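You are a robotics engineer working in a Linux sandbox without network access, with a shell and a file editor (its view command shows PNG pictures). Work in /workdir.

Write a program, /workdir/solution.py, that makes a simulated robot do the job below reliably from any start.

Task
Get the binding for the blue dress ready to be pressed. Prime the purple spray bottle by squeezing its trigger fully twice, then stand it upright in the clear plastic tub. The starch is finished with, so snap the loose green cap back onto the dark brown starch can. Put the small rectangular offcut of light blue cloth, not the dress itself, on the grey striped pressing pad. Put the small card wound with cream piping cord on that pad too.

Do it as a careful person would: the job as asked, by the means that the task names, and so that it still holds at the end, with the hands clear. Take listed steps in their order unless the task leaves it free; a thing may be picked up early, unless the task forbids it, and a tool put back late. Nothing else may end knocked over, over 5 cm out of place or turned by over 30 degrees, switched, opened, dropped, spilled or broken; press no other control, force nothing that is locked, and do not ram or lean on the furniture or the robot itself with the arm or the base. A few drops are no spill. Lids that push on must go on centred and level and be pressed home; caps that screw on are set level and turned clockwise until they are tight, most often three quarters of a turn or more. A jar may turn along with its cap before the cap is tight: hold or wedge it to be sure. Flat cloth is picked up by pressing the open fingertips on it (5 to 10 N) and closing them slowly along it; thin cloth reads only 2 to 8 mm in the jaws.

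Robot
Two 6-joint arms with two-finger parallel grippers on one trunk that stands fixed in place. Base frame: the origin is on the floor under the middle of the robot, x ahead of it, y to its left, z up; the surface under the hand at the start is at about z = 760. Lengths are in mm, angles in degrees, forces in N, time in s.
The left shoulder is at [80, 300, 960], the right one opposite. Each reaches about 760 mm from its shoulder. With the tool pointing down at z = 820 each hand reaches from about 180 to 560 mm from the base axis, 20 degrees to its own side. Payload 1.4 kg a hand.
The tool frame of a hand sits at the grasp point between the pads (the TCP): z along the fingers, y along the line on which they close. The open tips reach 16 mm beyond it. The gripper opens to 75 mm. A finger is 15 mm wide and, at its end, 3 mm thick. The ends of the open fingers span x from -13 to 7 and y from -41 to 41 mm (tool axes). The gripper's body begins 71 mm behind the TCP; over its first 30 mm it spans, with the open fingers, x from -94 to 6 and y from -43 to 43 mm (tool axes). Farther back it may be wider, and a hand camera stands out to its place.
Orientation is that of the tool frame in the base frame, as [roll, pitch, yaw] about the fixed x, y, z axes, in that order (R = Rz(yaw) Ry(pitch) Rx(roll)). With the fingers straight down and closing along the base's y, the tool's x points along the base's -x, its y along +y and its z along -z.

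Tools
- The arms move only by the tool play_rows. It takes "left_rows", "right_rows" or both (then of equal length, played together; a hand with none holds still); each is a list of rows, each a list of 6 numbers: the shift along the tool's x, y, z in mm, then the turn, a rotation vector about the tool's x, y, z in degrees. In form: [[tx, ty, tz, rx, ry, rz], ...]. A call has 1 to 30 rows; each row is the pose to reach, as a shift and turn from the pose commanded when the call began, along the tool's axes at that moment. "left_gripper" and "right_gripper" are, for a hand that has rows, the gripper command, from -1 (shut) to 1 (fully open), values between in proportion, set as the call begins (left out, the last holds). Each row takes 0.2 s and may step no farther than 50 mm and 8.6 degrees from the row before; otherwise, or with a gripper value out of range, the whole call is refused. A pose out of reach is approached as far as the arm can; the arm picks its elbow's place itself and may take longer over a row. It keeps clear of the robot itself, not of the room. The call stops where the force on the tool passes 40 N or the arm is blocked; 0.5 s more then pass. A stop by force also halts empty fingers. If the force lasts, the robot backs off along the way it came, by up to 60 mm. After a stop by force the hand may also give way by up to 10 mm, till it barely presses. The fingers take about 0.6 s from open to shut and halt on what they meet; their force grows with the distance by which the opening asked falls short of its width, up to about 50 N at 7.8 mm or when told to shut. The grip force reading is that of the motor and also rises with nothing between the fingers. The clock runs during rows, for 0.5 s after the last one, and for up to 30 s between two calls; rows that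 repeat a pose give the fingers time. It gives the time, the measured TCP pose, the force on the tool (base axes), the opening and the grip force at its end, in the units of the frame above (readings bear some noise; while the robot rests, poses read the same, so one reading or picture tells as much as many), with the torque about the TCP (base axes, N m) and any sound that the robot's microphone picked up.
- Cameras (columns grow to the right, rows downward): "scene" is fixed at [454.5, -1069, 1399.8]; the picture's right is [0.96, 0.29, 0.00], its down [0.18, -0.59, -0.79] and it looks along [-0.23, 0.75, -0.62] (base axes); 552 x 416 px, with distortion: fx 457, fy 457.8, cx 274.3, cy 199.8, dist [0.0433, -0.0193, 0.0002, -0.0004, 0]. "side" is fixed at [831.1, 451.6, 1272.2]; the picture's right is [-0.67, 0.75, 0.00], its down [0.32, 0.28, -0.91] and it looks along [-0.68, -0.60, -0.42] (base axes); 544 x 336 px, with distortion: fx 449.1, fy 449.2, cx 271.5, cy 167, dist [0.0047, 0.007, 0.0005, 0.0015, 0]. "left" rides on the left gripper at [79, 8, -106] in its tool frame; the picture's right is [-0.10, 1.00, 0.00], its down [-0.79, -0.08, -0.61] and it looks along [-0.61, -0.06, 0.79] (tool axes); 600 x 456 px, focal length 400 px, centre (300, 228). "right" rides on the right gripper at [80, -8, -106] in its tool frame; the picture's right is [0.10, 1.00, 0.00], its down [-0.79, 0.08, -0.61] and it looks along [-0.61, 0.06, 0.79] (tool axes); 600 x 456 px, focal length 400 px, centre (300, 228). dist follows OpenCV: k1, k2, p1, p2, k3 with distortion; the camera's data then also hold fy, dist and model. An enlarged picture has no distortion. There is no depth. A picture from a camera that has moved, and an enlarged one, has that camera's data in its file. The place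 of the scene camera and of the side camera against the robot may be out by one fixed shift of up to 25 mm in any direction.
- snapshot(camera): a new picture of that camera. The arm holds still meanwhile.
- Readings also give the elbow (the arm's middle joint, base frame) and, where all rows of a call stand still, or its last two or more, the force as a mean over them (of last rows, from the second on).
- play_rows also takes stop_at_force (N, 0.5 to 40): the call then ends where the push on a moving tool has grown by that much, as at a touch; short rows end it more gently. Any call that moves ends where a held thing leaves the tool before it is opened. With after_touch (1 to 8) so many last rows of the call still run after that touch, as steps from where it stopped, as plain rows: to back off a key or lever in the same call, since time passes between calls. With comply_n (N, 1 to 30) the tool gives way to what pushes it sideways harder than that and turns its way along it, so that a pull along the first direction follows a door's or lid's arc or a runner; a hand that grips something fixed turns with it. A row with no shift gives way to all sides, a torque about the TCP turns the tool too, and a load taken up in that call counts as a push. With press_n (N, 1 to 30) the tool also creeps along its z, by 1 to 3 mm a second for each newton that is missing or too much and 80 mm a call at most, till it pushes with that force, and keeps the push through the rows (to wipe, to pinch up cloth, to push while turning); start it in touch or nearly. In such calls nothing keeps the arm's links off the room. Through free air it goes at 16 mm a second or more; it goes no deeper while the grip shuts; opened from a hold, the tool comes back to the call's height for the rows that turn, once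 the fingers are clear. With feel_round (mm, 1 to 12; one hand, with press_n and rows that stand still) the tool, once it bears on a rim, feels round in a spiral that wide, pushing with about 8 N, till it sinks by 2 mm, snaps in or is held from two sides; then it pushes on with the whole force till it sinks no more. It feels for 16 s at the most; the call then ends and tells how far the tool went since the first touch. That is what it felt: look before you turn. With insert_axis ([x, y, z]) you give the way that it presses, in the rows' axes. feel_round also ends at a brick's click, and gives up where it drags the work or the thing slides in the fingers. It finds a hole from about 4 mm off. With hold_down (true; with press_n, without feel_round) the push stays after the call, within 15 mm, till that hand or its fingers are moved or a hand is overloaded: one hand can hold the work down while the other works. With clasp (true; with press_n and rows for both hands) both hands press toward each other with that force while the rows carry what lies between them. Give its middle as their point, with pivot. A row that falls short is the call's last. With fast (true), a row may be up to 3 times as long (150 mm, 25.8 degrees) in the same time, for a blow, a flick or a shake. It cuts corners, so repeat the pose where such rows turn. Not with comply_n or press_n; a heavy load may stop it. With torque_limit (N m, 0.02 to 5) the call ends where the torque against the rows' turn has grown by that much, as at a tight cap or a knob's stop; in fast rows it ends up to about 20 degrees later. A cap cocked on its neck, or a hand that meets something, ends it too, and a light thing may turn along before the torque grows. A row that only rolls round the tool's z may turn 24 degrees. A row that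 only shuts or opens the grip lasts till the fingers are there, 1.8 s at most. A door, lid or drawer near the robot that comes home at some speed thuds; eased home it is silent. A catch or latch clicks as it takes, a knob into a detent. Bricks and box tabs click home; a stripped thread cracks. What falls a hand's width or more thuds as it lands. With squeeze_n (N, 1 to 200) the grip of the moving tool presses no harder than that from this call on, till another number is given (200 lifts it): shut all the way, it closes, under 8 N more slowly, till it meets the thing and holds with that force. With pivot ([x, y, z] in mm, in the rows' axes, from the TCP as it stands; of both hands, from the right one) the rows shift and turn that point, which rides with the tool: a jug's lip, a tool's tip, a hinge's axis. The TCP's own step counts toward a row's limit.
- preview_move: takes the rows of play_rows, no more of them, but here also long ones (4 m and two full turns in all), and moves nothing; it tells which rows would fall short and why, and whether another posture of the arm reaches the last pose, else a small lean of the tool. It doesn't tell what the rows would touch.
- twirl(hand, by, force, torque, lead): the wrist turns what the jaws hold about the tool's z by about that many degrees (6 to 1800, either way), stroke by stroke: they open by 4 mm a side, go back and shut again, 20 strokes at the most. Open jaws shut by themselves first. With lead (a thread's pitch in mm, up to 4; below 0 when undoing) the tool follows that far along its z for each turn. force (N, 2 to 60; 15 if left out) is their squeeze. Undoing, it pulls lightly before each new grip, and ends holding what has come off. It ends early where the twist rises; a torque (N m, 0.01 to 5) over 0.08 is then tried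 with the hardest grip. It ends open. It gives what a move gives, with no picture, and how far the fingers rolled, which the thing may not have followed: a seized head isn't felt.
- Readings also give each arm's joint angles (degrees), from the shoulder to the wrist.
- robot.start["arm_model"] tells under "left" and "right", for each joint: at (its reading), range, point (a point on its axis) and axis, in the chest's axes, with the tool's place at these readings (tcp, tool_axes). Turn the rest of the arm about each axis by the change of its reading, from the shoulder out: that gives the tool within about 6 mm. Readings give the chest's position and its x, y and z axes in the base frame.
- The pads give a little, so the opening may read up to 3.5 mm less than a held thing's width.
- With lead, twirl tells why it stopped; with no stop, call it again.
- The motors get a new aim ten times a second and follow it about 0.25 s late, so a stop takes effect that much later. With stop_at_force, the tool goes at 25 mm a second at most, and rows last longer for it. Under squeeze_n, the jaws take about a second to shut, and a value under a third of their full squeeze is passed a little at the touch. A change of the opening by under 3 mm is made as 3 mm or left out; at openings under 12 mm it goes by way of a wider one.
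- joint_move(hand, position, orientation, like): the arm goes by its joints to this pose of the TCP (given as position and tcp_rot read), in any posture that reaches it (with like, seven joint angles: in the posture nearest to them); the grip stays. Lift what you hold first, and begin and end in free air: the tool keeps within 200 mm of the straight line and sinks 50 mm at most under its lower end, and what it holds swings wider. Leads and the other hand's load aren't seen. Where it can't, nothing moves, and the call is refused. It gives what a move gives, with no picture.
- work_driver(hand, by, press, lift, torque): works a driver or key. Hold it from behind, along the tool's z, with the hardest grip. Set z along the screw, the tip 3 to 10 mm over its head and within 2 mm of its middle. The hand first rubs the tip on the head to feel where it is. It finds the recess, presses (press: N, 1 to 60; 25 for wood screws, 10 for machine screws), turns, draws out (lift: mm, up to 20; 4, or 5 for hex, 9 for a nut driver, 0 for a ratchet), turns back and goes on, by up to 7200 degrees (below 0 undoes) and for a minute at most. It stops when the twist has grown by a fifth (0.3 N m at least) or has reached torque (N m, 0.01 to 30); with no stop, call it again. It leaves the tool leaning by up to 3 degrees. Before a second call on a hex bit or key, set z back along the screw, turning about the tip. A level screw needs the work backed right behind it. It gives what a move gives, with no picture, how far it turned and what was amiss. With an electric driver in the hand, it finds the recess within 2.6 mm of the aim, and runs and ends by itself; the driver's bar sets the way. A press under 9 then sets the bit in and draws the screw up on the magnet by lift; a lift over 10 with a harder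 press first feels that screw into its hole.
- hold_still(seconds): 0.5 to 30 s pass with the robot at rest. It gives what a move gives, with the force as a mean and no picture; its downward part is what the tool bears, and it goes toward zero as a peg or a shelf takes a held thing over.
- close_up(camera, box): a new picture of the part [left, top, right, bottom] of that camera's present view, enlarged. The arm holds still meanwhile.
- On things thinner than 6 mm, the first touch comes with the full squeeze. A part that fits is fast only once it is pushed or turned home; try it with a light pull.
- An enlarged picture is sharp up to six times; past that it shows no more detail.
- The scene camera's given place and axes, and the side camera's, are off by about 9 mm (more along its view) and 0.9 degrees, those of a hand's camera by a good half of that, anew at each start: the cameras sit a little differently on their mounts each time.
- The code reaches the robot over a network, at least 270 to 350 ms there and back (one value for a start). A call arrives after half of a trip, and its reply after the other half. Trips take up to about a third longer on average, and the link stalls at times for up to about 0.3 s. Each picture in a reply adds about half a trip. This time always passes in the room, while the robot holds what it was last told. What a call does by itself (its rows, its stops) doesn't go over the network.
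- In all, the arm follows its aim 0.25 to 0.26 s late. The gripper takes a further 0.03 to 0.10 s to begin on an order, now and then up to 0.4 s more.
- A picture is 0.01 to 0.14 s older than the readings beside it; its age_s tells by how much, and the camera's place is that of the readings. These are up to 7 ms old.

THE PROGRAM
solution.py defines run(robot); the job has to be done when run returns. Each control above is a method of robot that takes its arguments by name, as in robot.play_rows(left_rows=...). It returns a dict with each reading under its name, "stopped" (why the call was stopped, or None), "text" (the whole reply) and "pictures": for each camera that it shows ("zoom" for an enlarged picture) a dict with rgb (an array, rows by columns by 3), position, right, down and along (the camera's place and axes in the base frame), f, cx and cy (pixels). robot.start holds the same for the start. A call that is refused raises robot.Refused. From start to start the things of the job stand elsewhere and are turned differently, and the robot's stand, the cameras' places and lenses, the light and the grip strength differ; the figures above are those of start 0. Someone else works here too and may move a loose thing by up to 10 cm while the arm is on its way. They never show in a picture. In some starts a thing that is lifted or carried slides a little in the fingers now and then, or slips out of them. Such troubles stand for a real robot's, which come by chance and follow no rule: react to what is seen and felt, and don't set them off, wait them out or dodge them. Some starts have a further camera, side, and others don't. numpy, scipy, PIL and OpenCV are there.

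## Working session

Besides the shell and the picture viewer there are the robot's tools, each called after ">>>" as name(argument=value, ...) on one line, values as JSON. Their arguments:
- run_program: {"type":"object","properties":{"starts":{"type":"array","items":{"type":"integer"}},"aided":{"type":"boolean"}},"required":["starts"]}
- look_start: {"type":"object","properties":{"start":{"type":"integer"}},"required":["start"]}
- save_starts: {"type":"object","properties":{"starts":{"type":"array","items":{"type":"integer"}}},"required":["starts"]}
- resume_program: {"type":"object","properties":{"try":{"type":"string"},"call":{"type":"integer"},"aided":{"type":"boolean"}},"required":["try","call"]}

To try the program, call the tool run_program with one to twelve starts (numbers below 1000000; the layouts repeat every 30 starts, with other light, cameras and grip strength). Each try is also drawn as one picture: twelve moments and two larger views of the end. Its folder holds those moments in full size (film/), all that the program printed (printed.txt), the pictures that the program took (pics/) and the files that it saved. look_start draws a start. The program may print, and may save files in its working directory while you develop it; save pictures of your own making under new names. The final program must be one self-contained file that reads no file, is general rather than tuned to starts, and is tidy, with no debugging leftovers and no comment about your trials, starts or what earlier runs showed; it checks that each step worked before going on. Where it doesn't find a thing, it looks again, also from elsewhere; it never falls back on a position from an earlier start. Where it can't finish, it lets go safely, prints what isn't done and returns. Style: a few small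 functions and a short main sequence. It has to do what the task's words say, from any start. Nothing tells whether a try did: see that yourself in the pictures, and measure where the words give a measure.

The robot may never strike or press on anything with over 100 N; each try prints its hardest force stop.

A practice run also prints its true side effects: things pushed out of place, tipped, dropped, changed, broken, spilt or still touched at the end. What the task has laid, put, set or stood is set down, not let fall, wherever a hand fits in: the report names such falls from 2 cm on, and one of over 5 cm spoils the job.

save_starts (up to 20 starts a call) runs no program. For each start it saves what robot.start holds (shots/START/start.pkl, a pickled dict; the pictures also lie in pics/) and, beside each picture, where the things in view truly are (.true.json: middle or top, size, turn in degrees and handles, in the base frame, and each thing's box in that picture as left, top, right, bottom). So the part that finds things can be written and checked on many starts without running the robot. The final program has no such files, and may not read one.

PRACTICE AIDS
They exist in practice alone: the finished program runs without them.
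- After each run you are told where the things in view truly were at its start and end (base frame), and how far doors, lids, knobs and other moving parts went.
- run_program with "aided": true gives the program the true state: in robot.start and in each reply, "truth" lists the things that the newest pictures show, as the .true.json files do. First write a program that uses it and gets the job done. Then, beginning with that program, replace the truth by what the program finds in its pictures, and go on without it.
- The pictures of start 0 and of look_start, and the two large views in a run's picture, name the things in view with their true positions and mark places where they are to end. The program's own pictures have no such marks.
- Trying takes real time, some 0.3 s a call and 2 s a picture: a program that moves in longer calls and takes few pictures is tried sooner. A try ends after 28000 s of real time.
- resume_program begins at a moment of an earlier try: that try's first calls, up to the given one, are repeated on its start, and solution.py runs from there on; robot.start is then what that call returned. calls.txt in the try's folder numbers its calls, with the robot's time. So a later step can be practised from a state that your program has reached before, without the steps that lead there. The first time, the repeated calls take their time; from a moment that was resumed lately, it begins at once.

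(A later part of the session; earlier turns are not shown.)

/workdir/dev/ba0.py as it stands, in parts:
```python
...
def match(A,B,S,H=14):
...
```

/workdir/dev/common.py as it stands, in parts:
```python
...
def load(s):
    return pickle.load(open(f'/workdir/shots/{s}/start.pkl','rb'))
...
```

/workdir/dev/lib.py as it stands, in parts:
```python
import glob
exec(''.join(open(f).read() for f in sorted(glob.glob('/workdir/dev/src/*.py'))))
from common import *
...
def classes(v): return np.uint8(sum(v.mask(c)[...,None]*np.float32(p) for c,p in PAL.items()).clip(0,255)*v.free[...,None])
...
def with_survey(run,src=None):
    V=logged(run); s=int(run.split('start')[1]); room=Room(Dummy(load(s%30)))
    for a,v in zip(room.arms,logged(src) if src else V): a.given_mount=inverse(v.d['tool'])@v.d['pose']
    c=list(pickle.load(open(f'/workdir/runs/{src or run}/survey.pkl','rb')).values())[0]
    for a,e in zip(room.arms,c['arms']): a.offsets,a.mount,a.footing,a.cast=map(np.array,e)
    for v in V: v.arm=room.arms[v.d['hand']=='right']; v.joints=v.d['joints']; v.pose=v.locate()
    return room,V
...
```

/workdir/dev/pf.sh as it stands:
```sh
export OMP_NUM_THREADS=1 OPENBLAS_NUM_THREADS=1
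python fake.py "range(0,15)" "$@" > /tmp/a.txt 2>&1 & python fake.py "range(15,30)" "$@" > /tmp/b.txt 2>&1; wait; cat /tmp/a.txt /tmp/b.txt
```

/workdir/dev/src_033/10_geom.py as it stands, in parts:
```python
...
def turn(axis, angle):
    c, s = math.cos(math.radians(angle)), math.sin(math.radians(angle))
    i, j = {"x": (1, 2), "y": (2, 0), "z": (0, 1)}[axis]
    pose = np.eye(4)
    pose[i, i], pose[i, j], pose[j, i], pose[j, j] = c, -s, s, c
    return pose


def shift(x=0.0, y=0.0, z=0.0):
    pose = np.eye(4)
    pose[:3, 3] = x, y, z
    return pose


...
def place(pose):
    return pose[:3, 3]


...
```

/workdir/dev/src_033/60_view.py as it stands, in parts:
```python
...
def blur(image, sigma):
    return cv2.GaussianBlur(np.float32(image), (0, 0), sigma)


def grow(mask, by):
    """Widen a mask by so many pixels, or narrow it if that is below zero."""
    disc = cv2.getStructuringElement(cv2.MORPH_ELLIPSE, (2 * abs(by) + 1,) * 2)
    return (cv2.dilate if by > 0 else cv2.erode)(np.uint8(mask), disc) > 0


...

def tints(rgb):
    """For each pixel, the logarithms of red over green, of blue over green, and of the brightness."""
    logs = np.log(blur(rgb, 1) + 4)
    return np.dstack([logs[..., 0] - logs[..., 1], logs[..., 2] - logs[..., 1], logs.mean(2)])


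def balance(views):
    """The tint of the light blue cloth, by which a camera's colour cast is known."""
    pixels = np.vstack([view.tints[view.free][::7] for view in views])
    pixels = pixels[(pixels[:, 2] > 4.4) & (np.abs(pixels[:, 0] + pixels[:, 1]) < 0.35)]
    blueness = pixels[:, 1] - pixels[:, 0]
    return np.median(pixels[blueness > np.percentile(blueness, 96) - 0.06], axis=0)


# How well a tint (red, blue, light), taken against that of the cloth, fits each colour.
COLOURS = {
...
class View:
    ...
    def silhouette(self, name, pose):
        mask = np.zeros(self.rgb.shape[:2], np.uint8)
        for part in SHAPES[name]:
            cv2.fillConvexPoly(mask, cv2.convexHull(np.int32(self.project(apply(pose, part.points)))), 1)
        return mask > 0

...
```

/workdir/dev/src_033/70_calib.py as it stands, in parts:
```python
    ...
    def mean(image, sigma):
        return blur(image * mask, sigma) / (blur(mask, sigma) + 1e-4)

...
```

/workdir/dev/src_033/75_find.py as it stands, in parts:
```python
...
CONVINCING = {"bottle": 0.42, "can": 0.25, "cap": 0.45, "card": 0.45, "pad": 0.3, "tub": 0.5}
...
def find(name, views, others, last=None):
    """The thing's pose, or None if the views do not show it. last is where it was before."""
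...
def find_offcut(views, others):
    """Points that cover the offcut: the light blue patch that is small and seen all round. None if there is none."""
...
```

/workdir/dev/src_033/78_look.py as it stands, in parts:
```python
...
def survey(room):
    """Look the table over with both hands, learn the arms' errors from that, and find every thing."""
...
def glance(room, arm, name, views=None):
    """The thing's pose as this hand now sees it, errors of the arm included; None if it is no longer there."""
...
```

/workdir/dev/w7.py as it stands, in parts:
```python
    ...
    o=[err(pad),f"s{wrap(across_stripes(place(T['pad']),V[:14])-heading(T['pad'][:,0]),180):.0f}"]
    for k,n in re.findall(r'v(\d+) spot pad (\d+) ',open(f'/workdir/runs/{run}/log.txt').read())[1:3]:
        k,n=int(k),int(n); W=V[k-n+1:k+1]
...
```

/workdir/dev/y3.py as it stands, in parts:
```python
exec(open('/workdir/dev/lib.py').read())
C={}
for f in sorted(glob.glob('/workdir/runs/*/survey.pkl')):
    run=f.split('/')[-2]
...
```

View /workdir/view/s9.png

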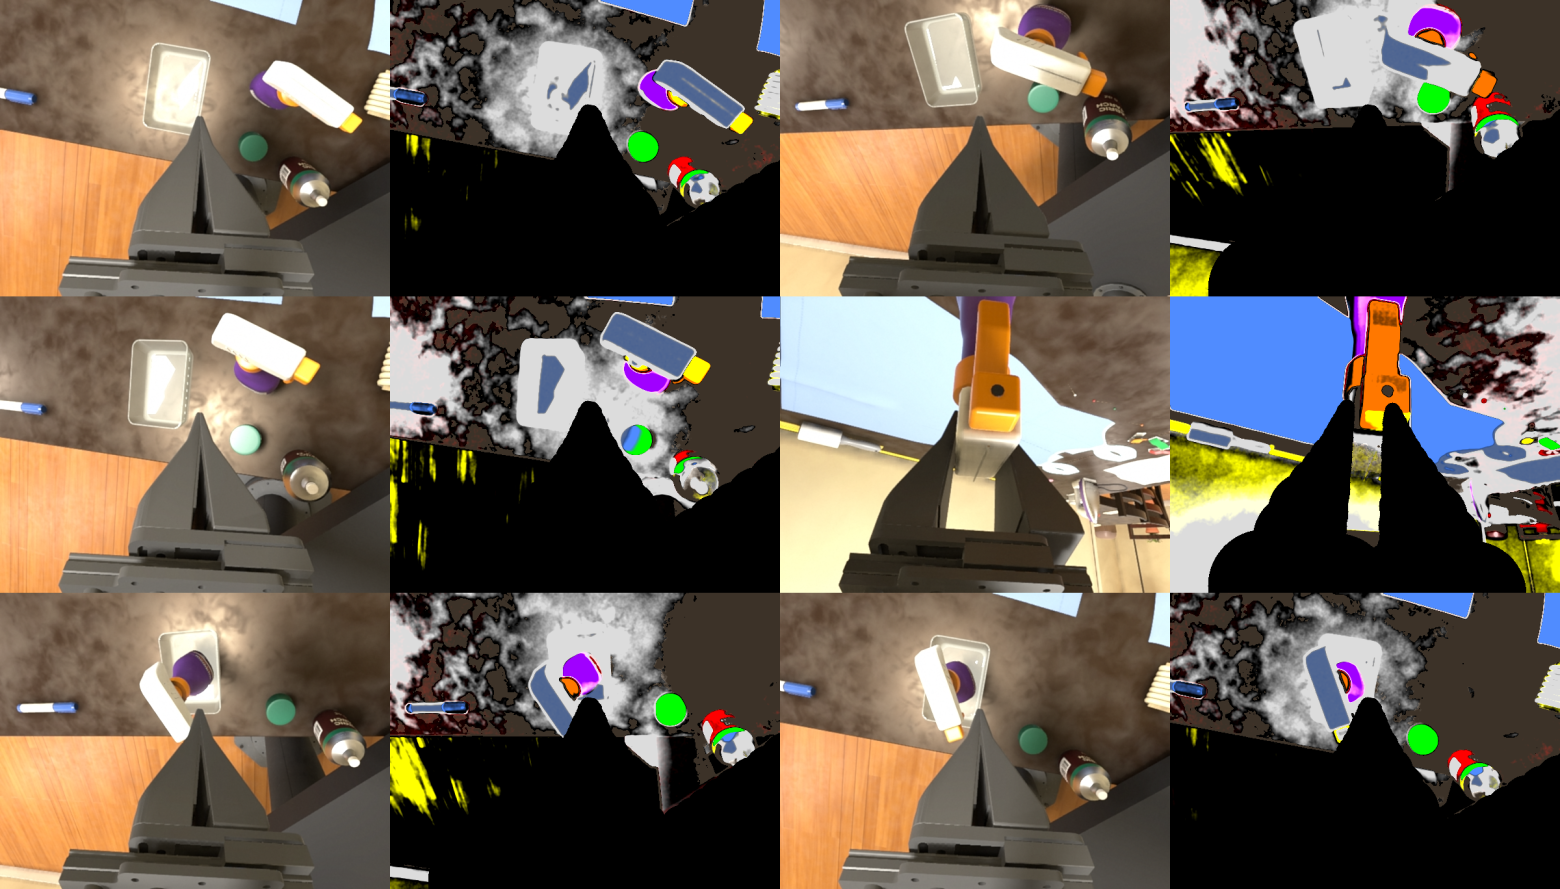

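```bash
cd /workdir/dev; cat > bench.py <<'E'
import sys,re,os,time
os.environ['OMP_NUM_THREADS']=os.environ['OPENBLAS_NUM_THREADS']='1'
srcdir,level,sel,out=sys.argv[1:5]; only=sys.argv[5:]
exec(open('/workdir/dev/lib.py').read().replace('dev/src/',f'dev/{srcdir}/'))
cv2.setNumThreads(1)
runs=[f.split('/')[-2] for f in sorted(glob.glob('/workdir/runs/*/survey.pkl')) if f.split('/')[-2][:3]>='021']
R={}
def prepared(run,level):
    room,V=with_survey(run)
    for v in V:
        if level: v.rgb=np.uint8((v.rgb*np.exp(level-v.arm.cast[2])).clip(0,255)); v.tints=tints(v.rgb)
    for a in room.arms: a.cast=balance([v for v in V[:14] if v.arm is a])
    return room,V
for run in eval('runs'+sel):
    room,V=prepared(run,0 if run.endswith('240') else float(level)); seen={}
    R[run,'cast']=[a.cast for a in room.arms]; miss=0
    for line in open(f'/workdir/runs/{run}/log.txt'):
        m=re.match(r'\d+ v(\d+) spot (\w+) (\d+) (True|False) ([\d.]+) ?(\[.*?\])?(?: y(-?\d+))?',line)
        g=re.match(r'\d+ v(\d+) glance \w+ (\w+) (True|False) (\[.*?\]) y(-?\d+) l[\d.]+ ([\d.]+)',line)
        if m:
            k,name,n=int(m[1]),m[2],int(m[3]); ok=m[4]=='True'; ref=np.array(m[6][1:-1].split(),float) if ok else None
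            if not ok and n>2 and k!=13: continue
            P=dict(V[k].d['poses']) if k>13 else dict(seen); W=V[k-n+1:k+1]
            if k==13 and ok and name!='offcut': seen[name]=shift(*ref)@turn('z',int(m[7]))
            if only and name not in only: continue
            if name=='offcut':
                f=find_offcut(W,P); R[run,k,'spot',name]=(ok,ref,None if f is None else f.mean(0),0 if f is None else len(f)/1200); continue
            keep=CONVINCING[name]; _b=best; L=[]
            best=lambda fits:(L.append(_b(fits)),L[-1])[1]
            f=find(name,W,{a:b for a,b in P.items() if a!=name},P.get(name)); best=_b
            R[run,k,'first' if k==13 else 'spot',name]=(ok,ref,None if f is None else place(f),L[-1].share)
        elif g:
            k,name=int(g[1]),g[2]
            if only and name not in only: continue
            if name=='can' and any((run,k-j,'glance','can') in R for j in (1,2,3,4)): continue
            room.poses=dict(V[k].d['poses']); _b=best; L=[]
            best=lambda fits:(L.append(_b(fits)),L[-1])[1]
            f=glance(room,V[k].arm,name,[V[k]]); best=_b
            R[run,k,'glance',name]=(g[3]=='True',np.array(g[4][1:-1].split(),float),None if f is None else place(f),L[-1].share)
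    pickle.dump(R,open(f'/workdir/dev/b_{out}.pkl','wb'))
E
cat > brep.py <<'E'
import sys,pickle,numpy as np
np.set_printoptions(precision=2,suppress=True)
v='-v' in sys.argv; names=[a for a in sys.argv[1:] if a!='-v']
Rs=[pickle.load(open(f'/workdir/dev/b_{n}.pkl','rb')) for n in names]
keys=[k for k in Rs[0] if len(k)==4 and all(k in R for R in Rs)]
for kind in sorted({k[2:] for k in keys}):
    K=[k for k in keys if k[2:]==kind]; line=f'{kind[0]:6} {kind[1]:6} {len(K):3}'; bad=[]
    for R in Rs:
        G=[k for k in K if R[k][0]]
        lost=[k for k in G if R[k][2] is None]; off=[k for k in G if R[k][2] is not None and np.linalg.norm((R[k][2]-R[k][1])[:2])>(3 if kind[0]=='glance' else 8)]
        gain=[k for k in K if not R[k][0] and R[k][2] is not None]
        line+=f' | lost {len(lost):2} off {len(off):2} new {len(gain)}/{len(K)-len(G)} {np.percentile([R[k][3] for k in G] or [0],[0,10,50])}'.ljust(48)
        bad=[(k[0],k[1],t) for t,l in (('lost',lost),('off',off),('new',gain)) for k in l]
    print(line)
    if v and bad: print('      ',*bad[:8])
E
time (timeout 560 python bench.py src_033 0 "[-26:]" old0 & timeout 560 python bench.py src_033 5.55 "[-26:]" oldB; wait); python brep.py old0 oldB
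```

```text
first  bottle  26 | lost  0 off  0 new 0/0 [0.75 0.78 0.8 ]       | lost  0 off  0 new 0/0 [0.69 0.7  0.75]      
first  can     26 | lost  0 off  0 new 0/0 [0.44 0.48 0.52]       | lost  0 off  0 new 0/0 [0.44 0.49 0.53]      
first  cap     26 | lost  0 off  0 new 0/0 [0.88 0.89 0.92]       | lost  0 off  0 new 0/0 [0.86 0.87 0.91]      
first  card    26 | lost  0 off  0 new 0/0 [0.55 0.82 0.87]       | lost 18 off  0 new 0/0 [0.09 0.19 0.27]      
first  pad     26 | lost  0 off  1 new 0/0 [0.57 0.64 0.68]       | lost  0 off  1 new 0/0 [0.54 0.58 0.64]      
first  tub     26 | lost  0 off  0 new 0/0 [0.71 0.78 0.85]       | lost  0 off  0 new 0/0 [0.71 0.76 0.84]      
glance bottle 216 | lost  0 off  0 new 0/0 [0.34 0.51 0.7 ]       | lost  0 off  3 new 0/0 [0.32 0.48 0.63]      
glance can     26 | lost  0 off  0 new 0/0 [0.27 0.29 0.34]       | lost  0 off  0 new 0/0 [0.27 0.29 0.34]      
glance cap     54 | lost  0 off  0 new 0/0 [0.55 0.64 0.77]       | lost  0 off  0 new 0/0 [0.55 0.64 0.78]      
glance card    71 | lost  0 off  0 new 1/17 [0.5  0.66 0.72]      | lost  4 off  4 new 2/17 [0.29 0.56 0.66]     
glance tub     26 | lost  0 off  0 new 0/26 [0. 0. 0.]            | lost  0 off  0 new 0/26 [0. 0. 0.]           
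spot   bottle  57 | lost  0 off  0 new 0/1 [0.43 0.55 0.68]       | lost  1 off  0 new 0/1 [0.38 0.44 0.54]      
spot   cap     29 | lost  0 off  0 new 0/2 [0.5  0.61 0.69]       | lost  1 off  0 new 0/2 [0.43 0.51 0.62]      
spot   card    51 | lost  0 off  0 new 0/5 [0.53 0.61 0.64]       | lost 28 off  2 new 0/5 [0.24 0.31 0.42]      
spot   offcut  54 | lost  0 off  0 new 0/2 [0.48 0.56 0.86]       | lost  1 off  0 new 1/2 [0.   0.57 0.86]      
spot   pad     55 | lost  0 off  0 new 0/0 [0.4  0.6  0.78]       | lost  0 off  0 new 0/0 [0.41 0.6  0.72]      
spot   tub     87 | lost  0 off  0 new 0/3 [0.5  0.74 0.84]       | lost  0 off  0 new 0/3 [0.5  0.73 0.82]      
real	6m45.360s
user	12m58.689s
sys	0m4.125s
```

```bash
cd /workdir/dev; python - <<'E'
p='src/60_view.py'; s=open(p).read()
old=s[s.index('def tints(rgb):'):s.index('# How well a tint')]
new='''def burnt(rgb):
    """Where the picture is overexposed."""
    return grow(blur(rgb.max(2), 0.7) > 250, 1)


def tints(rgb):
    """For each pixel, the logarithms of red over green, of blue over green, and of the brightness.

    Overexposed pixels take the first two from the bright pixels around them.
    """
    logs, lost = np.log(blur(rgb, 1) + 4), burnt(rgb)
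    weights = ~lost * np.exp(4 * (logs.max(2) - np.log(255))) + 1e-3
    hues = [logs[..., k] - logs[..., 1] for k in (0, 2)]
    return np.dstack([*(np.where(lost, blur(hue * weights, 4) / blur(weights, 4), hue) for hue in hues), logs.mean(2)])


def balance(views):
    """The tint of the light blue cloth, by which a camera's colour cast is known."""
    pixels = np.vstack([view.tints[view.free & ~burnt(view.rgb)][::7] for view in views])
    pixels = pixels[(pixels[:, 2] > 4.4) & (np.abs(pixels[:, 0] + pixels[:, 1]) < 0.35)]
    blueness = pixels[:, 1] - pixels[:, 0]
    return np.median(pixels[blueness > np.percentile(blueness, 96) - 0.06], axis=0)


'''
open(p,'w').write(s.replace(old,new))
E
cat > y4.py <<'E'
import sys
sys.argv=['','src','0','[:0]','x']
exec(open('/workdir/dev/bench.py').read())
room,V=prepared('034_start240',0); print([a.cast for a in room.arms])
ims=[]
for k in (20,21,64,66): ims+=[V[k].rgb,classes(V[k])]
for run in ('027_start181','027_start183','027_start180'):
  for lv in (0,5.4,5.55):
    room,V=prepared(run,lv); print(run,lv,[a.cast for a in room.arms])
for k in (9,11): ims+=[V[k].rgb,classes(V[k])]
cv2.imwrite('/workdir/view/s9.png',cv2.resize(np.vstack([np.hstack(ims[i:i+4]) for i in (0,4,8)]),None,fx=.65,fy=.65,interpolation=cv2.INTER_AREA)[...,::-1])
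E
python y4.py
```

```text
[array([-0.06,  0.11,  5.08], dtype=float32), array([-0.09,  0.08,  5.21], dtype=float32)]
027_start181 0 [array([-0.01,  0.09,  5.28], dtype=float32), array([-0.05,  0.1 ,  5.28], dtype=float32)]
027_start181 5.4 [array([-0.01,  0.09,  5.38], dtype=float32), array([-0.05,  0.1 ,  5.39], dtype=float32)]
027_start181 5.55 [array([-0.  ,  0.06,  5.34], dtype=float32), array([ 0.04, -0.03,  5.23], dtype=float32)]
027_start183 0 [array([-0.02,  0.01,  5.18], dtype=float32), array([-0.02,  0.09,  5.08], dtype=float32)]
027_start183 5.4 [array([-0.03,  0.01,  5.39], dtype=float32), array([-0.02,  0.09,  5.38], dtype=float32)]
027_start183 5.55 [array([-0.02,  0.  ,  5.47], dtype=float32), array([-0.02,  0.08,  5.43], dtype=float32)]
027_start180 0 [array([-0.13,  0.14,  5.01], dtype=float32), array([-0.08,  0.09,  5.1 ], dtype=float32)]
027_start180 5.4 [array([-0.13,  0.14,  5.36], dtype=float32), array([-0.08,  0.09,  5.39], dtype=float32)]
027_start180 5.55 [array([ 0.  , -0.05,  5.3 ], dtype=float32), array([-0.07,  0.07,  5.4 ], dtype=float32)]
```

View /workdir/view/s9.png

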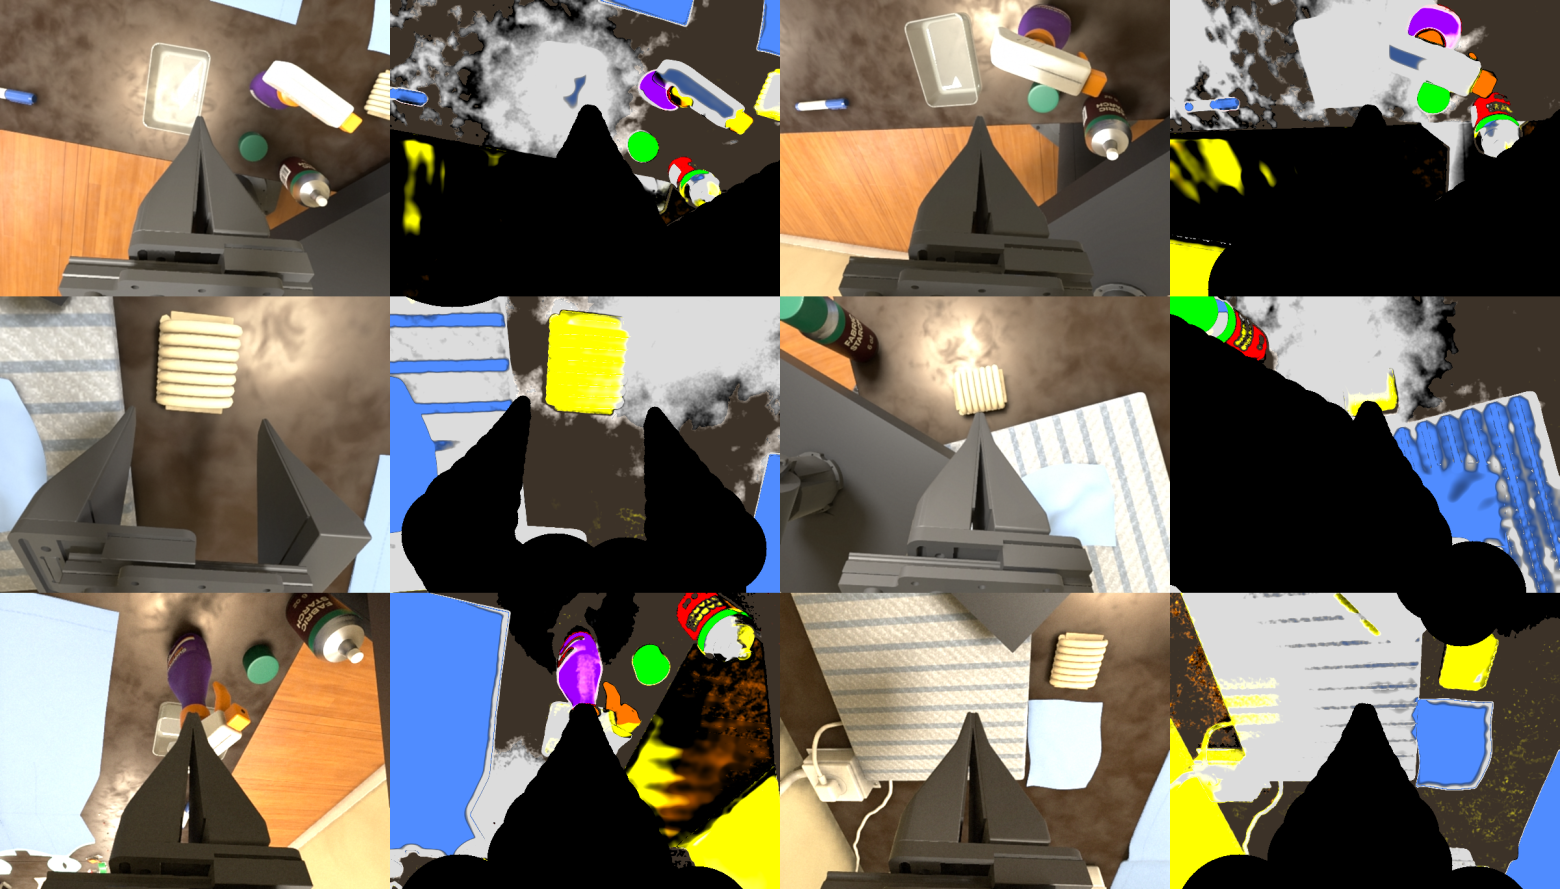

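```bash
cd /workdir/dev; cat > y5.py <<'E'
import sys
sys.argv=['','src_033','0','[:0]','x']
exec(open('/workdir/dev/bench.py').read())
D={}
for run in [f.split('/')[-2] for f in sorted(glob.glob('/workdir/runs/*/survey.pkl')) if f.split('/')[-2][:3]>='017']:
    room,V=prepared(run,0); c=list(pickle.load(open(f'/workdir/runs/{run}/survey.pkl','rb')).values())[0]; P={k:np.array(v) for k,v in c['poses'].items()}
    for a in room.arms:
        W=[v for v in V[:14] if v.arm is a]; d={'cast':a.cast}
        sil=[{n:v.silhouette(n,P[n]) for n in P} for v in W]
        for n in ('pad','card','tub'):
            px=np.vstack([v.tints[grow(s[n],-4)&v.free&~s['bottle']&~s['can']&(v.rgb.max(2)<248)] for v,s in zip(W,sil)]); d[n]=np.median(px,0) if len(px)>200 else np.full(3,np.nan)
        px=np.vstack([v.tints[v.free][::7] for v in W]); t=px-a.cast
        m=(t[:,2]<-0.55)&(t[:,0]-t[:,1]<1.15)&(t[:,0]>0.15)&(t[:,1]<-0.15); d['table']=np.median(px[m],0)
        d['px']=np.float16(np.vstack([np.c_[v.tints[v.free],v.rgb.max(2)[v.free]][::53] for v in W]))
        D[run,a.name]=d
pickle.dump(D,open('tints.pkl','wb'))
E
python y5.py; cat > y6.py <<'E'
import pickle,numpy as np
np.set_printoptions(precision=2,suppress=True,linewidth=190)
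D=pickle.load(open('tints.pkl','rb')); K=list(D); i=K.index(('034_start240','right'))
f=lambda x:np.c_[x[:,0]-x[:,1],x[:,0]+x[:,1],x[:,2]]
A={n:f(np.array([D[k][n] for k in K])) for n in ('cast','pad','card','tub','table')}
for n in ('table','pad','card','tub'):
    d=A[n]-A['cast']; print(n,'mean',np.nanmean(d,0),'sd',np.nanstd(d,0).round(3),'range r-b',np.nanpercentile(d[:,0],[0,2,98,100]),'240R',d[i])
t=A['table']-A['cast']; s=t[:,0]/t[:,0].mean()
for n in ('pad','card','tub'):
    d=(A[n]-A['cast'])[:,:2]/s[:,None]; print('scaled',n,np.nanmean(d,0),np.nanstd(d,0)*10,np.nanpercentile(d[:,0],[0,2,98,100]),'240R',d[i])
    d=(A[n]-A['table']); print('  vs table',np.nanmean(d,0),np.nanstd(d,0)*10,'240R',d[i])
print(np.corrcoef(t[:,0],t[:,2])[0,1],np.corrcoef(t[:,0],A['cast'][:,2])[0,1])
E
python y6.py
```

```text
table mean [ 0.76 -0.09 -1.2 ] sd [0.03 0.01 0.05] range r-b [0.61 0.71 0.8  0.81] 240R [ 0.61  0.01 -1.08]
pad mean [ 0.33 -0.06 -0.15] sd [0.01 0.01 0.05] range r-b [0.26 0.31 0.35 0.35] 240R [ 0.26  0.02 -0.25]
card mean [ 0.68 -0.2  -0.12] sd [0.02 0.01 0.09] range r-b [0.61 0.63 0.72 0.72] 240R [ 0.65 -0.12 -0.33]
tub mean [ 0.43 -0.11 -0.31] sd [0.03 0.02 0.09] range r-b [0.33 0.38 0.48 0.48] 240R [ 0.33 -0.01 -0.23]
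scaled pad [ 0.33 -0.06] [0.11 0.08] [0.31 0.31 0.36 0.36] 240R [0.32 0.02]
  vs table [-0.43  0.03  1.06] [0.24 0.09 0.77] 240R [-0.35  0.01  0.83]
scaled card [ 0.68 -0.2 ] [0.31 0.11] [0.61 0.62 0.75 0.8 ] 240R [ 0.8  -0.15]
  vs table [-0.08 -0.11  1.08] [0.33 0.11 1.04] 240R [ 0.03 -0.13  0.75]
scaled tub [ 0.43 -0.11] [0.38 0.19] [0.38 0.38 0.49 0.49] 240R [ 0.41 -0.02]
  vs table [-0.33 -0.02  0.89] [0.46 0.19 1.22] 240R [-0.28 -0.03  0.85]
-0.6710172598580552 -0.42518604927758247
```

```bash
cd /workdir/dev; ls; wc -l src/*.py; diff -r src src_033
```

```text
after.txt
b_old0.pkl
b_oldB.pkl
ba0.py
ba_005_start11.pkl
ba_005_start3.pkl
ba_005_start4.pkl
before.txt
bench.py
brep.py
c1.py
c2.py
c3.py
c4.py
c5.py
c6.py
c7.py
c8.py
cal.pkl
card_glances.pkl
cl.py
common.py
e1.py
e10.py
e2.py
e3.py
e4.py
e5.py
e6.py
e7.py
e8.py
e9.py
ed.py
f1.py
f2.py
f3.py
fake.py
fit0.py
g1.py
g2.py
g3.py
g4.py
g5.py
g6.py
g7.py
k1.py
k2.py
k3.py
k4.py
kin.py
kin0.py
lg.sh
lib.py
lt.sh
m.pkl
m1.py
m3a.txt
m3b.txt
mc.py
mc1.txt
mc2.txt
mc3.py
mk.py
p1.py
p2.py
pf.sh
q1.py
q2.py
r1.py
s1.py
solution_028.py
solution_033.py
src
src_017
src_019
src_021
src_024
src_026
src_027
src_028
src_033
st.py
t1.py
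t2.py
t3.py
t4.py
t5.py
tints.pkl
top.py
true_cams.pkl
true_mounts.pkl
u1.py
u2.py
u3.py
u4.py
u5.py
u6.py
unused.py
v1.py
v2.py
v3.py
v4.py
v5.py
v6.py
v7.py
w1.py
w2.py
w3.py
w4.py
w5.py
w6.py
w7.py
w7a.txt
w7b.txt
w8.py
w8a.txt
w8b.txt
x_aid.py
x_dbg.py
x_res.py
x_sq.py
x_survey.py
x_t.py
y1.py
y2.py
y3.py
y4.py
y5.py
y6.py
   90 src/10_geom.py
   97 src/20_shapes.py
   93 src/30_kin.py
  180 src/40_arm.py
  127 src/50_plan.py
  118 src/60_view.py
   71 src/70_calib.py
  227 src/75_find.py
  103 src/78_look.py
  239 src/80_handle.py
   93 src/90_bottle.py
   57 src/92_cap.py
   99 src/94_pad.py
   83 src/99_main.py
 1677 total
diff -r src/60_view.py src_033/60_view.py
29,33d28
< def burnt(rgb):
<     """Where the picture is overexposed."""
<     return grow(blur(rgb.max(2), 0.7) > 250, 1)
< 
< 
35,42c30,32
<     """For each pixel, the logarithms of red over green, of blue over green, and of the brightness.
< 
<     Overexposed pixels take the first two from the bright pixels around them.
<     """
<     logs, lost = np.log(blur(rgb, 1) + 4), burnt(rgb)
<     weights = ~lost * np.exp(4 * (logs.max(2) - np.log(255))) + 1e-3
<     hues = [logs[..., k] - logs[..., 1] for k in (0, 2)]
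<     return np.dstack([*(np.where(lost, blur(hue * weights, 4) / blur(weights, 4), hue) for hue in hues), logs.mean(2)])
---
>     """For each pixel, the logarithms of red over green, of blue over green, and of the brightness."""
>     logs = np.log(blur(rgb, 1) + 4)
>     return np.dstack([logs[..., 0] - logs[..., 1], logs[..., 2] - logs[..., 1], logs.mean(2)])
47c37
<     pixels = np.vstack([view.tints[view.free & ~burnt(view.rgb)][::7] for view in views])
---
>     pixels = np.vstack([view.tints[view.free][::7] for view in views])
```

```bash
cd /workdir/dev; cat src/10_geom.py src/20_shapes.py src/60_view.py src/70_calib.py
```

```text
"""Get the binding ready to be pressed: prime and stow the spray bottle, cap the starch can,
and put the offcut and the card of cord on the pressing pad.

Lengths are in mm, angles in degrees, poses are 4 x 4 matrices in the base frame.
"""
import contextlib
import itertools
import math
from collections import namedtuple

import cv2
import numpy as np
from scipy.optimize import least_squares
from scipy.spatial import ConvexHull
from scipy.spatial.distance import cdist
from scipy.spatial.transform import Rotation

TABLE = 760.0
UP = np.array([0.0, 0.0, 1.0])


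class Trouble(Exception):
    """A step did not work out; the text says why."""


class Blocked(Trouble):
    """There is no room for a hand round a thing."""


# ---------------------------------------------------------------- geometry

def turn(axis, angle):
    c, s = math.cos(math.radians(angle)), math.sin(math.radians(angle))
    i, j = {"x": (1, 2), "y": (2, 0), "z": (0, 1)}[axis]
    pose = np.eye(4)
    pose[i, i], pose[i, j], pose[j, i], pose[j, j] = c, -s, s, c
    return pose


def shift(x=0.0, y=0.0, z=0.0):
    pose = np.eye(4)
    pose[:3, 3] = x, y, z
    return pose


def from_row(row):
    pose = shift(*row[:3])
    pose[:3, :3] = cv2.Rodrigues(np.radians(np.asarray(row[3:], float)))[0]
    return pose


def to_row(pose):
    return np.r_[pose[:3, 3], Rotation.from_matrix(pose[:3, :3]).as_rotvec(degrees=True)]


def inverse(pose):
    return np.linalg.inv(pose)


def apply(pose, points):
    return np.asarray(points, float) @ pose[:3, :3].T + pose[:3, 3]


def place(pose):
    return pose[:3, 3]


def heading(vector):
    return math.degrees(math.atan2(vector[1], vector[0]))


def upright(pose):
    return shift(*place(pose)) @ turn("z", heading(pose[:, 0]))


def length(vector):
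    return np.linalg.norm(vector, axis=-1)


def wrap(angle, period=360):
    return (angle + period / 2) % period - period / 2


def between(start, end, step=12.0, angle=4.0):
    """Poses along the straight way from start to end, the end included."""
    row = to_row(inverse(start) @ end)
    count = max(1, math.ceil(max(length(row[:3]) / step, length(row[3:]) / angle)))
    return [start @ from_row(row * k / count) for k in range(1, count + 1)]


# ---------------------------------------------------------------- shapes of the things

def rings(*levels):
    """Points on level ellipses, each given as (height, radius) or (height, radius x, radius y)."""
    a = np.linspace(0, 2 * np.pi, 20, endpoint=False)
    return np.vstack([np.c_[r[0] * np.cos(a), r[-1] * np.sin(a), z + 0 * a] for z, *r in levels])


def slab(outline, width, radius=1.0):
    """Points on an outline in x and z that is given a width in y and then padded all round by the radius."""
    ways = np.array([way for way in itertools.product((-1, 0, 1), repeat=3) if any(way)])
    return np.vstack([(x, side * width / 2, z) + radius * way / length(way)
                      for x, z in outline for side in (-1, 1) for way in ways if way[1] * side >= 0])


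def box(xs, ys, zs):
    return np.array(list(itertools.product(xs, ys, zs)), float)


def rounded(z, half_x, half_y, radius):
    """Points on a level rectangle with round corners."""
    a = np.radians([corner + k for corner in (0, 90, 180, 270) for k in (1, 30, 60, 89)])
    return np.c_[np.sign(np.cos(a)) * (half_x - radius) + radius * np.cos(a),
                 np.sign(np.sin(a)) * (half_y - radius) + radius * np.sin(a), z + 0 * a]


def spheres(points, radius):
    points = np.atleast_2d(points)
    return np.c_[points, np.full(len(points), float(radius))]


class Part:
    """A convex piece of one colour."""

    def __init__(self, colour, points):
        hull = ConvexHull(points)
        self.colour, self.points = colour, points[hull.vertices]
        self.planes = np.unique(hull.equations.round(4), axis=0)
        self.low, self.high = points.min(0), points.max(0)

    def gap(self, balls):
        """The least distance to these spheres; below zero where they cut into the part."""
        points, radii = balls[:, :3], balls[:, 3]
        rough = length(np.maximum(0, np.maximum(self.low - points, points - self.high))) - radii
        near = rough < 40
        if not near.any():
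            return 40.0
        exact = (points[near] @ self.planes[:, :3].T + self.planes[:, 3]).max(1) - radii[near]
        return float(np.where(rough[near] > -radii[near], np.maximum(exact, rough[near]), exact).min())

    def entry(self, eye, points):
        """At what share of the way from the eye to each point a line of sight enters the part; infinite if never."""
        outside = self.planes[:, :3] @ eye + self.planes[:, 3] + 0.3
        nearing = (eye - points) @ self.planes[:, :3].T + 1e-9
        enter = np.where(nearing > 0, outside / nearing, 0).max(1)
        leave = np.where(nearing < 0, outside / nearing, np.inf).min(1)
        return np.where(enter < leave, enter, np.inf)


# Each thing's origin is the middle of its foot. The bottle's nozzle points along its -x.
SHAPES = {
    "bottle": [Part("purple", rings((0, 28.4, 20.9), (5, 32.2, 23.8), (58, 32.2, 23.8), (75, 27.2, 20.8), (116, 13.4))),
               Part("purple", rings((116, 13.4), (140, 13.4))),
               Part("orange", rings((140, 16.2), (158, 16.2))),
               Part("orange", rings((158, 10.6), (169, 10.6))),
               Part("white", slab([(-41, 182.4), (-41, 199.4), (22, 196.8), (19.4, 168.6), (-8, 172.5)], 18.8, 2.4)),
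               Part("white", slab([(22, 196.8), (30.2, 189), (37, 163.7), (35, 160.6), (19.4, 168.6)], 18.8, 2.4)),
               Part("orange", box((-57, -43), (-7.6, 7.6), (184, 199))),
               Part("orange", slab([(-40, 176), (-31.5, 176), (-40, 152), (-45.5, 152)], 11.7)),
               Part("orange", slab([(-45.5, 152), (-40, 152), (-39, 134.2), (-42.5, 134.2)], 11.7))],
    "can": [Part("brown", rings((0, 25.7), (82, 25.7))),
            Part("green", rings((82, 25.7), (96.5, 25.7))),
            Part(None, rings((96.5, 25.7), (107.5, 20))),
            Part("bright", rings((108, 20.5), (113, 7))),
            Part(None, rings((113, 7), (125, 5))),
            Part("bright", rings((125, 5.5), (136, 5.5)))],
    "cap": [Part("green", rings((0, 22.5), (34, 22.5)))],
    "card": [Part("cream", np.vstack([box((-35, 35), (-24, 24), (14, 16)), box((-29, 29), (-30, 30), (11, 19)),
                                      box((-29, 29), (-20, 20), (3, 27)), box((-29, 29), (-7, 7), (0, 30))]))],
    "tub": [Part("pale", np.vstack([rounded(0, 58, 38, 10), rounded(50, 65, 45, 13)]))],
    "pad": [Part("pale", box((-180, 180), (-145, 145), (0, 21)))],
}
OUTLINES = {name: Part(None, box(*zip(np.min([p.low for p in parts], 0), np.max([p.high for p in parts], 0))))
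            for name, parts in SHAPES.items()}
SKINS = {name: spheres(np.vstack([(p.points + np.roll(p.points, k, 0)) / 2 for p in parts for k in (0, 20)]), 0)
         for name, parts in SHAPES.items()}
PAD_HEIGHT, TUB_FLOOR, CAP_SEAT = 21.0, 4.0, 106.0
ROUND = ("can", "cap")
SAG_ROOM = {"bottle": 22, "cap": 15, "card": 0}  # kept free below a carried thing, as it may sink in the fingers
WEIGHTS = {"bottle": 3.0, "cap": 0.1, "card": 0.3}
CROSSBAR = Part(None, box((-60, 185), (-425, 425), (835, 895)))


def middle(name, pose):
    return apply(pose, (0, 0, OUTLINES[name].high[2] / 2))


# ---------------------------------------------------------------- pictures

def camera_pose(picture):
    pose = shift(*picture["position"])
    pose[:3, :3] = Rotation.from_matrix(np.c_[picture["right"], picture["down"], picture["along"]]).as_matrix()
    return pose


def blur(image, sigma):
    return cv2.GaussianBlur(np.float32(image), (0, 0), sigma)


def grow(mask, by):
    """Widen a mask by so many pixels, or narrow it if that is below zero."""
    disc = cv2.getStructuringElement(cv2.MORPH_ELLIPSE, (2 * abs(by) + 1,) * 2)
    return (cv2.dilate if by > 0 else cv2.erode)(np.uint8(mask), disc) > 0


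def sample(image, pixels):
    """The picture's values at these places; zero outside it."""
    flat = np.float32(pixels).clip(-9, 9999).reshape(-1, pixels.shape[-2], 2)
    return cv2.remap(np.float32(image), flat, None, cv2.INTER_LINEAR).reshape(pixels.shape[:-1] + image.shape[2:])


def ramp(values, none, full):
    return np.clip((values - none) / (full - none), 0, 1)


def burnt(rgb):
    """Where the picture is overexposed."""
    return grow(blur(rgb.max(2), 0.7) > 250, 1)


def tints(rgb):
    """For each pixel, the logarithms of red over green, of blue over green, and of the brightness.

    Overexposed pixels take the first two from the bright pixels around them.
    """
    logs, lost = np.log(blur(rgb, 1) + 4), burnt(rgb)
    weights = ~lost * np.exp(4 * (logs.max(2) - np.log(255))) + 1e-3
    hues = [logs[..., k] - logs[..., 1] for k in (0, 2)]
    return np.dstack([*(np.where(lost, blur(hue * weights, 4) / blur(weights, 4), hue) for hue in hues), logs.mean(2)])


def balance(views):
    """The tint of the light blue cloth, by which a camera's colour cast is known."""
    pixels = np.vstack([view.tints[view.free & ~burnt(view.rgb)][::7] for view in views])
    pixels = pixels[(pixels[:, 2] > 4.4) & (np.abs(pixels[:, 0] + pixels[:, 1]) < 0.35)]
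    blueness = pixels[:, 1] - pixels[:, 0]
    return np.median(pixels[blueness > np.percentile(blueness, 96) - 0.06], axis=0)


# How well a tint (red, blue, light), taken against that of the cloth, fits each colour.
COLOURS = {
    "purple": lambda r, b, light: ramp(r, 0.25, 0.4) * ramp(b, -0.1, 0.1),
    "orange": lambda r, b, light: ramp(r, 0.3, 0.4) * ramp(r + b, -0.25, -0.4) * ramp(light, -2, -1.6),
    "green": lambda r, b, light: ramp(r, 0.06, -0.06) * ramp(r + b, -0.15, -0.25),
    "brown": lambda r, b, light: ramp(r + b, 0.05, 0.25) * ramp(b, -0.1, -0.22),
    "white": lambda r, b, light: (ramp(r, 0.34, 0.26) * ramp(r + b, -0.45, -0.35) * ramp(light, -1.0, -0.6)
                                  * np.maximum(ramp(r - b, 0.12, 0.2), ramp(light, 0.2, 0.27))),
    "bright": lambda r, b, light: 2 * light.clip(-1.2, 0.4),
    "blue": lambda r, b, light: ramp(r - b, 0.2, 0.13) * ramp(np.abs(r + b), 0.25, 0.15) * ramp(light, -1.7, -1.3),
    "pale": lambda r, b, light: ramp(np.abs(r - b - 0.36), 0.2, 0.14) * ramp(r, 0, 0.06) * ramp(light, -1.5, -1.1),
    "cream": lambda r, b, light: (ramp(r - b, 0.46, 0.54) * ramp(r + b, -0.09, -0.14)
                                  * ramp(np.abs(r - 0.25), 0.2, 0.14)
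                                  * ramp(light - 3 * np.minimum(r + b + 0.2, 0), -1.2, -0.8)),
    "table": lambda r, b, light: (r > 0.22) & (b < -0.27) & (r - b < 1.15) & (r + b < 0.1) & (light < -0.55),
}


class View:
    """A picture from a hand's camera."""

    def __init__(self, room, arm, picture=None):
        picture = picture or room.robot.snapshot(camera=arm.name)["pictures"][arm.name]
        self.arm, self.joints, self.rgb = arm, arm.joints, picture["rgb"]
        self.focal, self.centre = picture["f"], np.array([picture["cx"], picture["cy"]]) - 0.5
        self.pose, self.tints, self.masks = self.locate(), tints(self.rgb), {}
        hand = hand_spheres(arm.opening)[:-len(CAMERA_SPHERES)] + (0, 0, 0, 3.5)
        other = room.other(arm)
        rest = np.vstack([*other.body(other.joints, other.opening), CROSSBAR_SPHERES]) + (0, 0, 0, 10)
        self.free = ~self.covered_by(np.vstack([moved(arm.tool, hand), rest]))

    def locate(self):
        return self.arm.frames(self.joints)[-1] @ self.arm.mount

    def mask(self, colour):
        if colour not in self.masks:
            self.masks[colour] = np.float32(COLOURS[colour](*(self.tints - self.arm.cast).transpose(2, 0, 1)))
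        return self.masks[colour]

    def project(self, points):
        seen = (points - place(self.pose)) @ self.pose[:3, :3]
        return self.centre + self.focal * seen[..., :2] / np.maximum(seen[..., 2:], 10)

    def on_level(self, pixels, z):
        """Where the lines of sight through these pixels meet the height z."""
        rays = np.c_[(pixels - self.centre) / self.focal, np.ones(len(pixels))] @ self.pose[:3, :3].T
        return place(self.pose) + rays * (z - self.pose[2, 3]) / rays[:, 2:]

    def silhouette(self, name, pose):
        mask = np.zeros(self.rgb.shape[:2], np.uint8)
        for part in SHAPES[name]:
            cv2.fillConvexPoly(mask, cv2.convexHull(np.int32(self.project(apply(pose, part.points)))), 1)
        return mask > 0

    def hide(self, name, pose):
        self.free &= ~grow(self.silhouette(name, pose), 3)

    def covered_by(self, balls):
        mask = np.zeros(self.rgb.shape[:2], np.uint8)
        depths = apply(inverse(self.pose), balls[:, :3])[:, 2]
        for pixel, depth, radius in zip(self.project(balls[:, :3]), depths, balls[:, 3]):
            if depth > radius:
                cv2.circle(mask, np.int32(pixel).tolist(), int(self.focal * radius / depth), 1, -1)
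        return mask > 0


# ---------------------------------------------------------------- learning the arms' errors

GRID_STEP = 1.5
GRID = np.stack(np.meshgrid(np.arange(0, 860, GRID_STEP), np.arange(-760, 560, GRID_STEP), [TABLE]), -1)[:, :, 0]
# An arm's errors: the shift and turn of its foot, the offsets of its joints, the shift and turn of its camera.
USUAL_ERRORS = np.array([[0, 0, -1.5, 0, -0.9, 0], [0, 0.5, 0.2, 0.4, 0, 0], [0, 0, 0, 0, 0, 0]])
ERROR_SPREAD = np.array([[3, 3, 3, 0.3, 0.45, 0.01], [0.4, 0.4, 0.7, 2.2, 2, 2.5], [3, 3, 4.5, 0.3, 0.3, 0.3]])


def table_grain(view):
    """The pattern of the table top as if seen from straight above, and where it shows."""
    pixels = view.project(GRID)
    steep = length(GRID - place(view.pose)) < 2.6 * (view.pose[2, 3] - TABLE)
    bare = grow(grow(view.mask("table"), 1) & view.free, -4)
    mask = np.float32((sample(bare, pixels) > 0.99) & steep)

    def mean(image, sigma):
        return blur(image * mask, sigma) / (blur(mask, sigma) + 1e-4)

    grey = sample(blur(np.log(view.rgb.mean(2) + 8), 0.8), pixels)
    grain = mean(grey, 1) - mean(grey, 5)
    return grain / np.sqrt(mean(grain ** 2, 7) + 1e-4) * mask, mask


def match_grain(first, second, search, half=14):
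    """Pairs of places on the table where two patterns look alike."""
    common = cv2.blur(first[1] * second[1], (2 * half + 1,) * 2) > 0.7
    edge, pairs = half + search, []
    for y, x in edge + half * np.argwhere(common[edge:-edge:half, edge:-edge:half]):
        score = cv2.matchTemplate(second[0][y - edge:y + edge + 1, x - edge:x + edge + 1],
                                  first[0][y - half:y + half + 1, x - half:x + half + 1], cv2.TM_CCORR_NORMED)
        _, peak, _, (i, j) = cv2.minMaxLoc(score)
        if peak > 0.6 and 0 < min(i, j) and max(i, j) < 2 * search:
            di, dj = ((a - c) / (2 * (a - 2 * b + c) - 1e-9)
                      for a, b, c in (score[j, i - 1:i + 2], score[j - 1:j + 2, i]))
            pairs.append((GRID[y, x], GRID[y, x] + GRID_STEP * np.array([i + di - search, j + dj - search, 0])))
    pairs = np.array(pairs).reshape(-1, 2, 3)
    if len(pairs) >= 10:
        agree = cv2.findHomography(pairs[:, 0, :2], pairs[:, 1, :2], cv2.RANSAC, 1.8)[1][:, 0] > 0
        if agree.sum() >= 10:
            return pairs[agree][::1 + agree.sum() // 40]
    return pairs[:0]


def calibrate(arms, views):
    """Find the joints' and cameras' fixed errors, so that all views agree on the table's pattern."""

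    def assume(errors):
        for arm, (footing, offsets, mount) in zip(arms, USUAL_ERRORS + errors.reshape(2, 3, 6) * ERROR_SPREAD):
            arm.footing = shift(*arm.base) @ from_row(footing) @ shift(*-arm.base)
            arm.offsets, arm.mount = offsets, arm.given_mount @ from_row(mount)
        for view in views:
            view.pose = view.locate()

    def misses(errors):
        assume(errors)
        return np.concatenate([(b.project(a.on_level(here, TABLE)) - there).ravel() for a, b, here, there in matches])

    errors = np.zeros(2 * ERROR_SPREAD.size)
    for search in (26, 5):
        grains = [table_grain(view) for view in views]
        matches = []
        for (a, first), (b, second) in itertools.combinations(zip(views, grains), 2):
            pairs = match_grain(first, second, search)
            matches.append((a, b, a.project(pairs[:, 0]), b.project(pairs[:, 1])))
        for tolerance in (search, search / 3, search / 8):
            weights = 1 / np.hypot(1, misses(errors) / tolerance)
            errors = least_squares(lambda e: np.r_[weights * misses(e), 2 * e], errors, max_nfev=8).x
        assume(errors)
```

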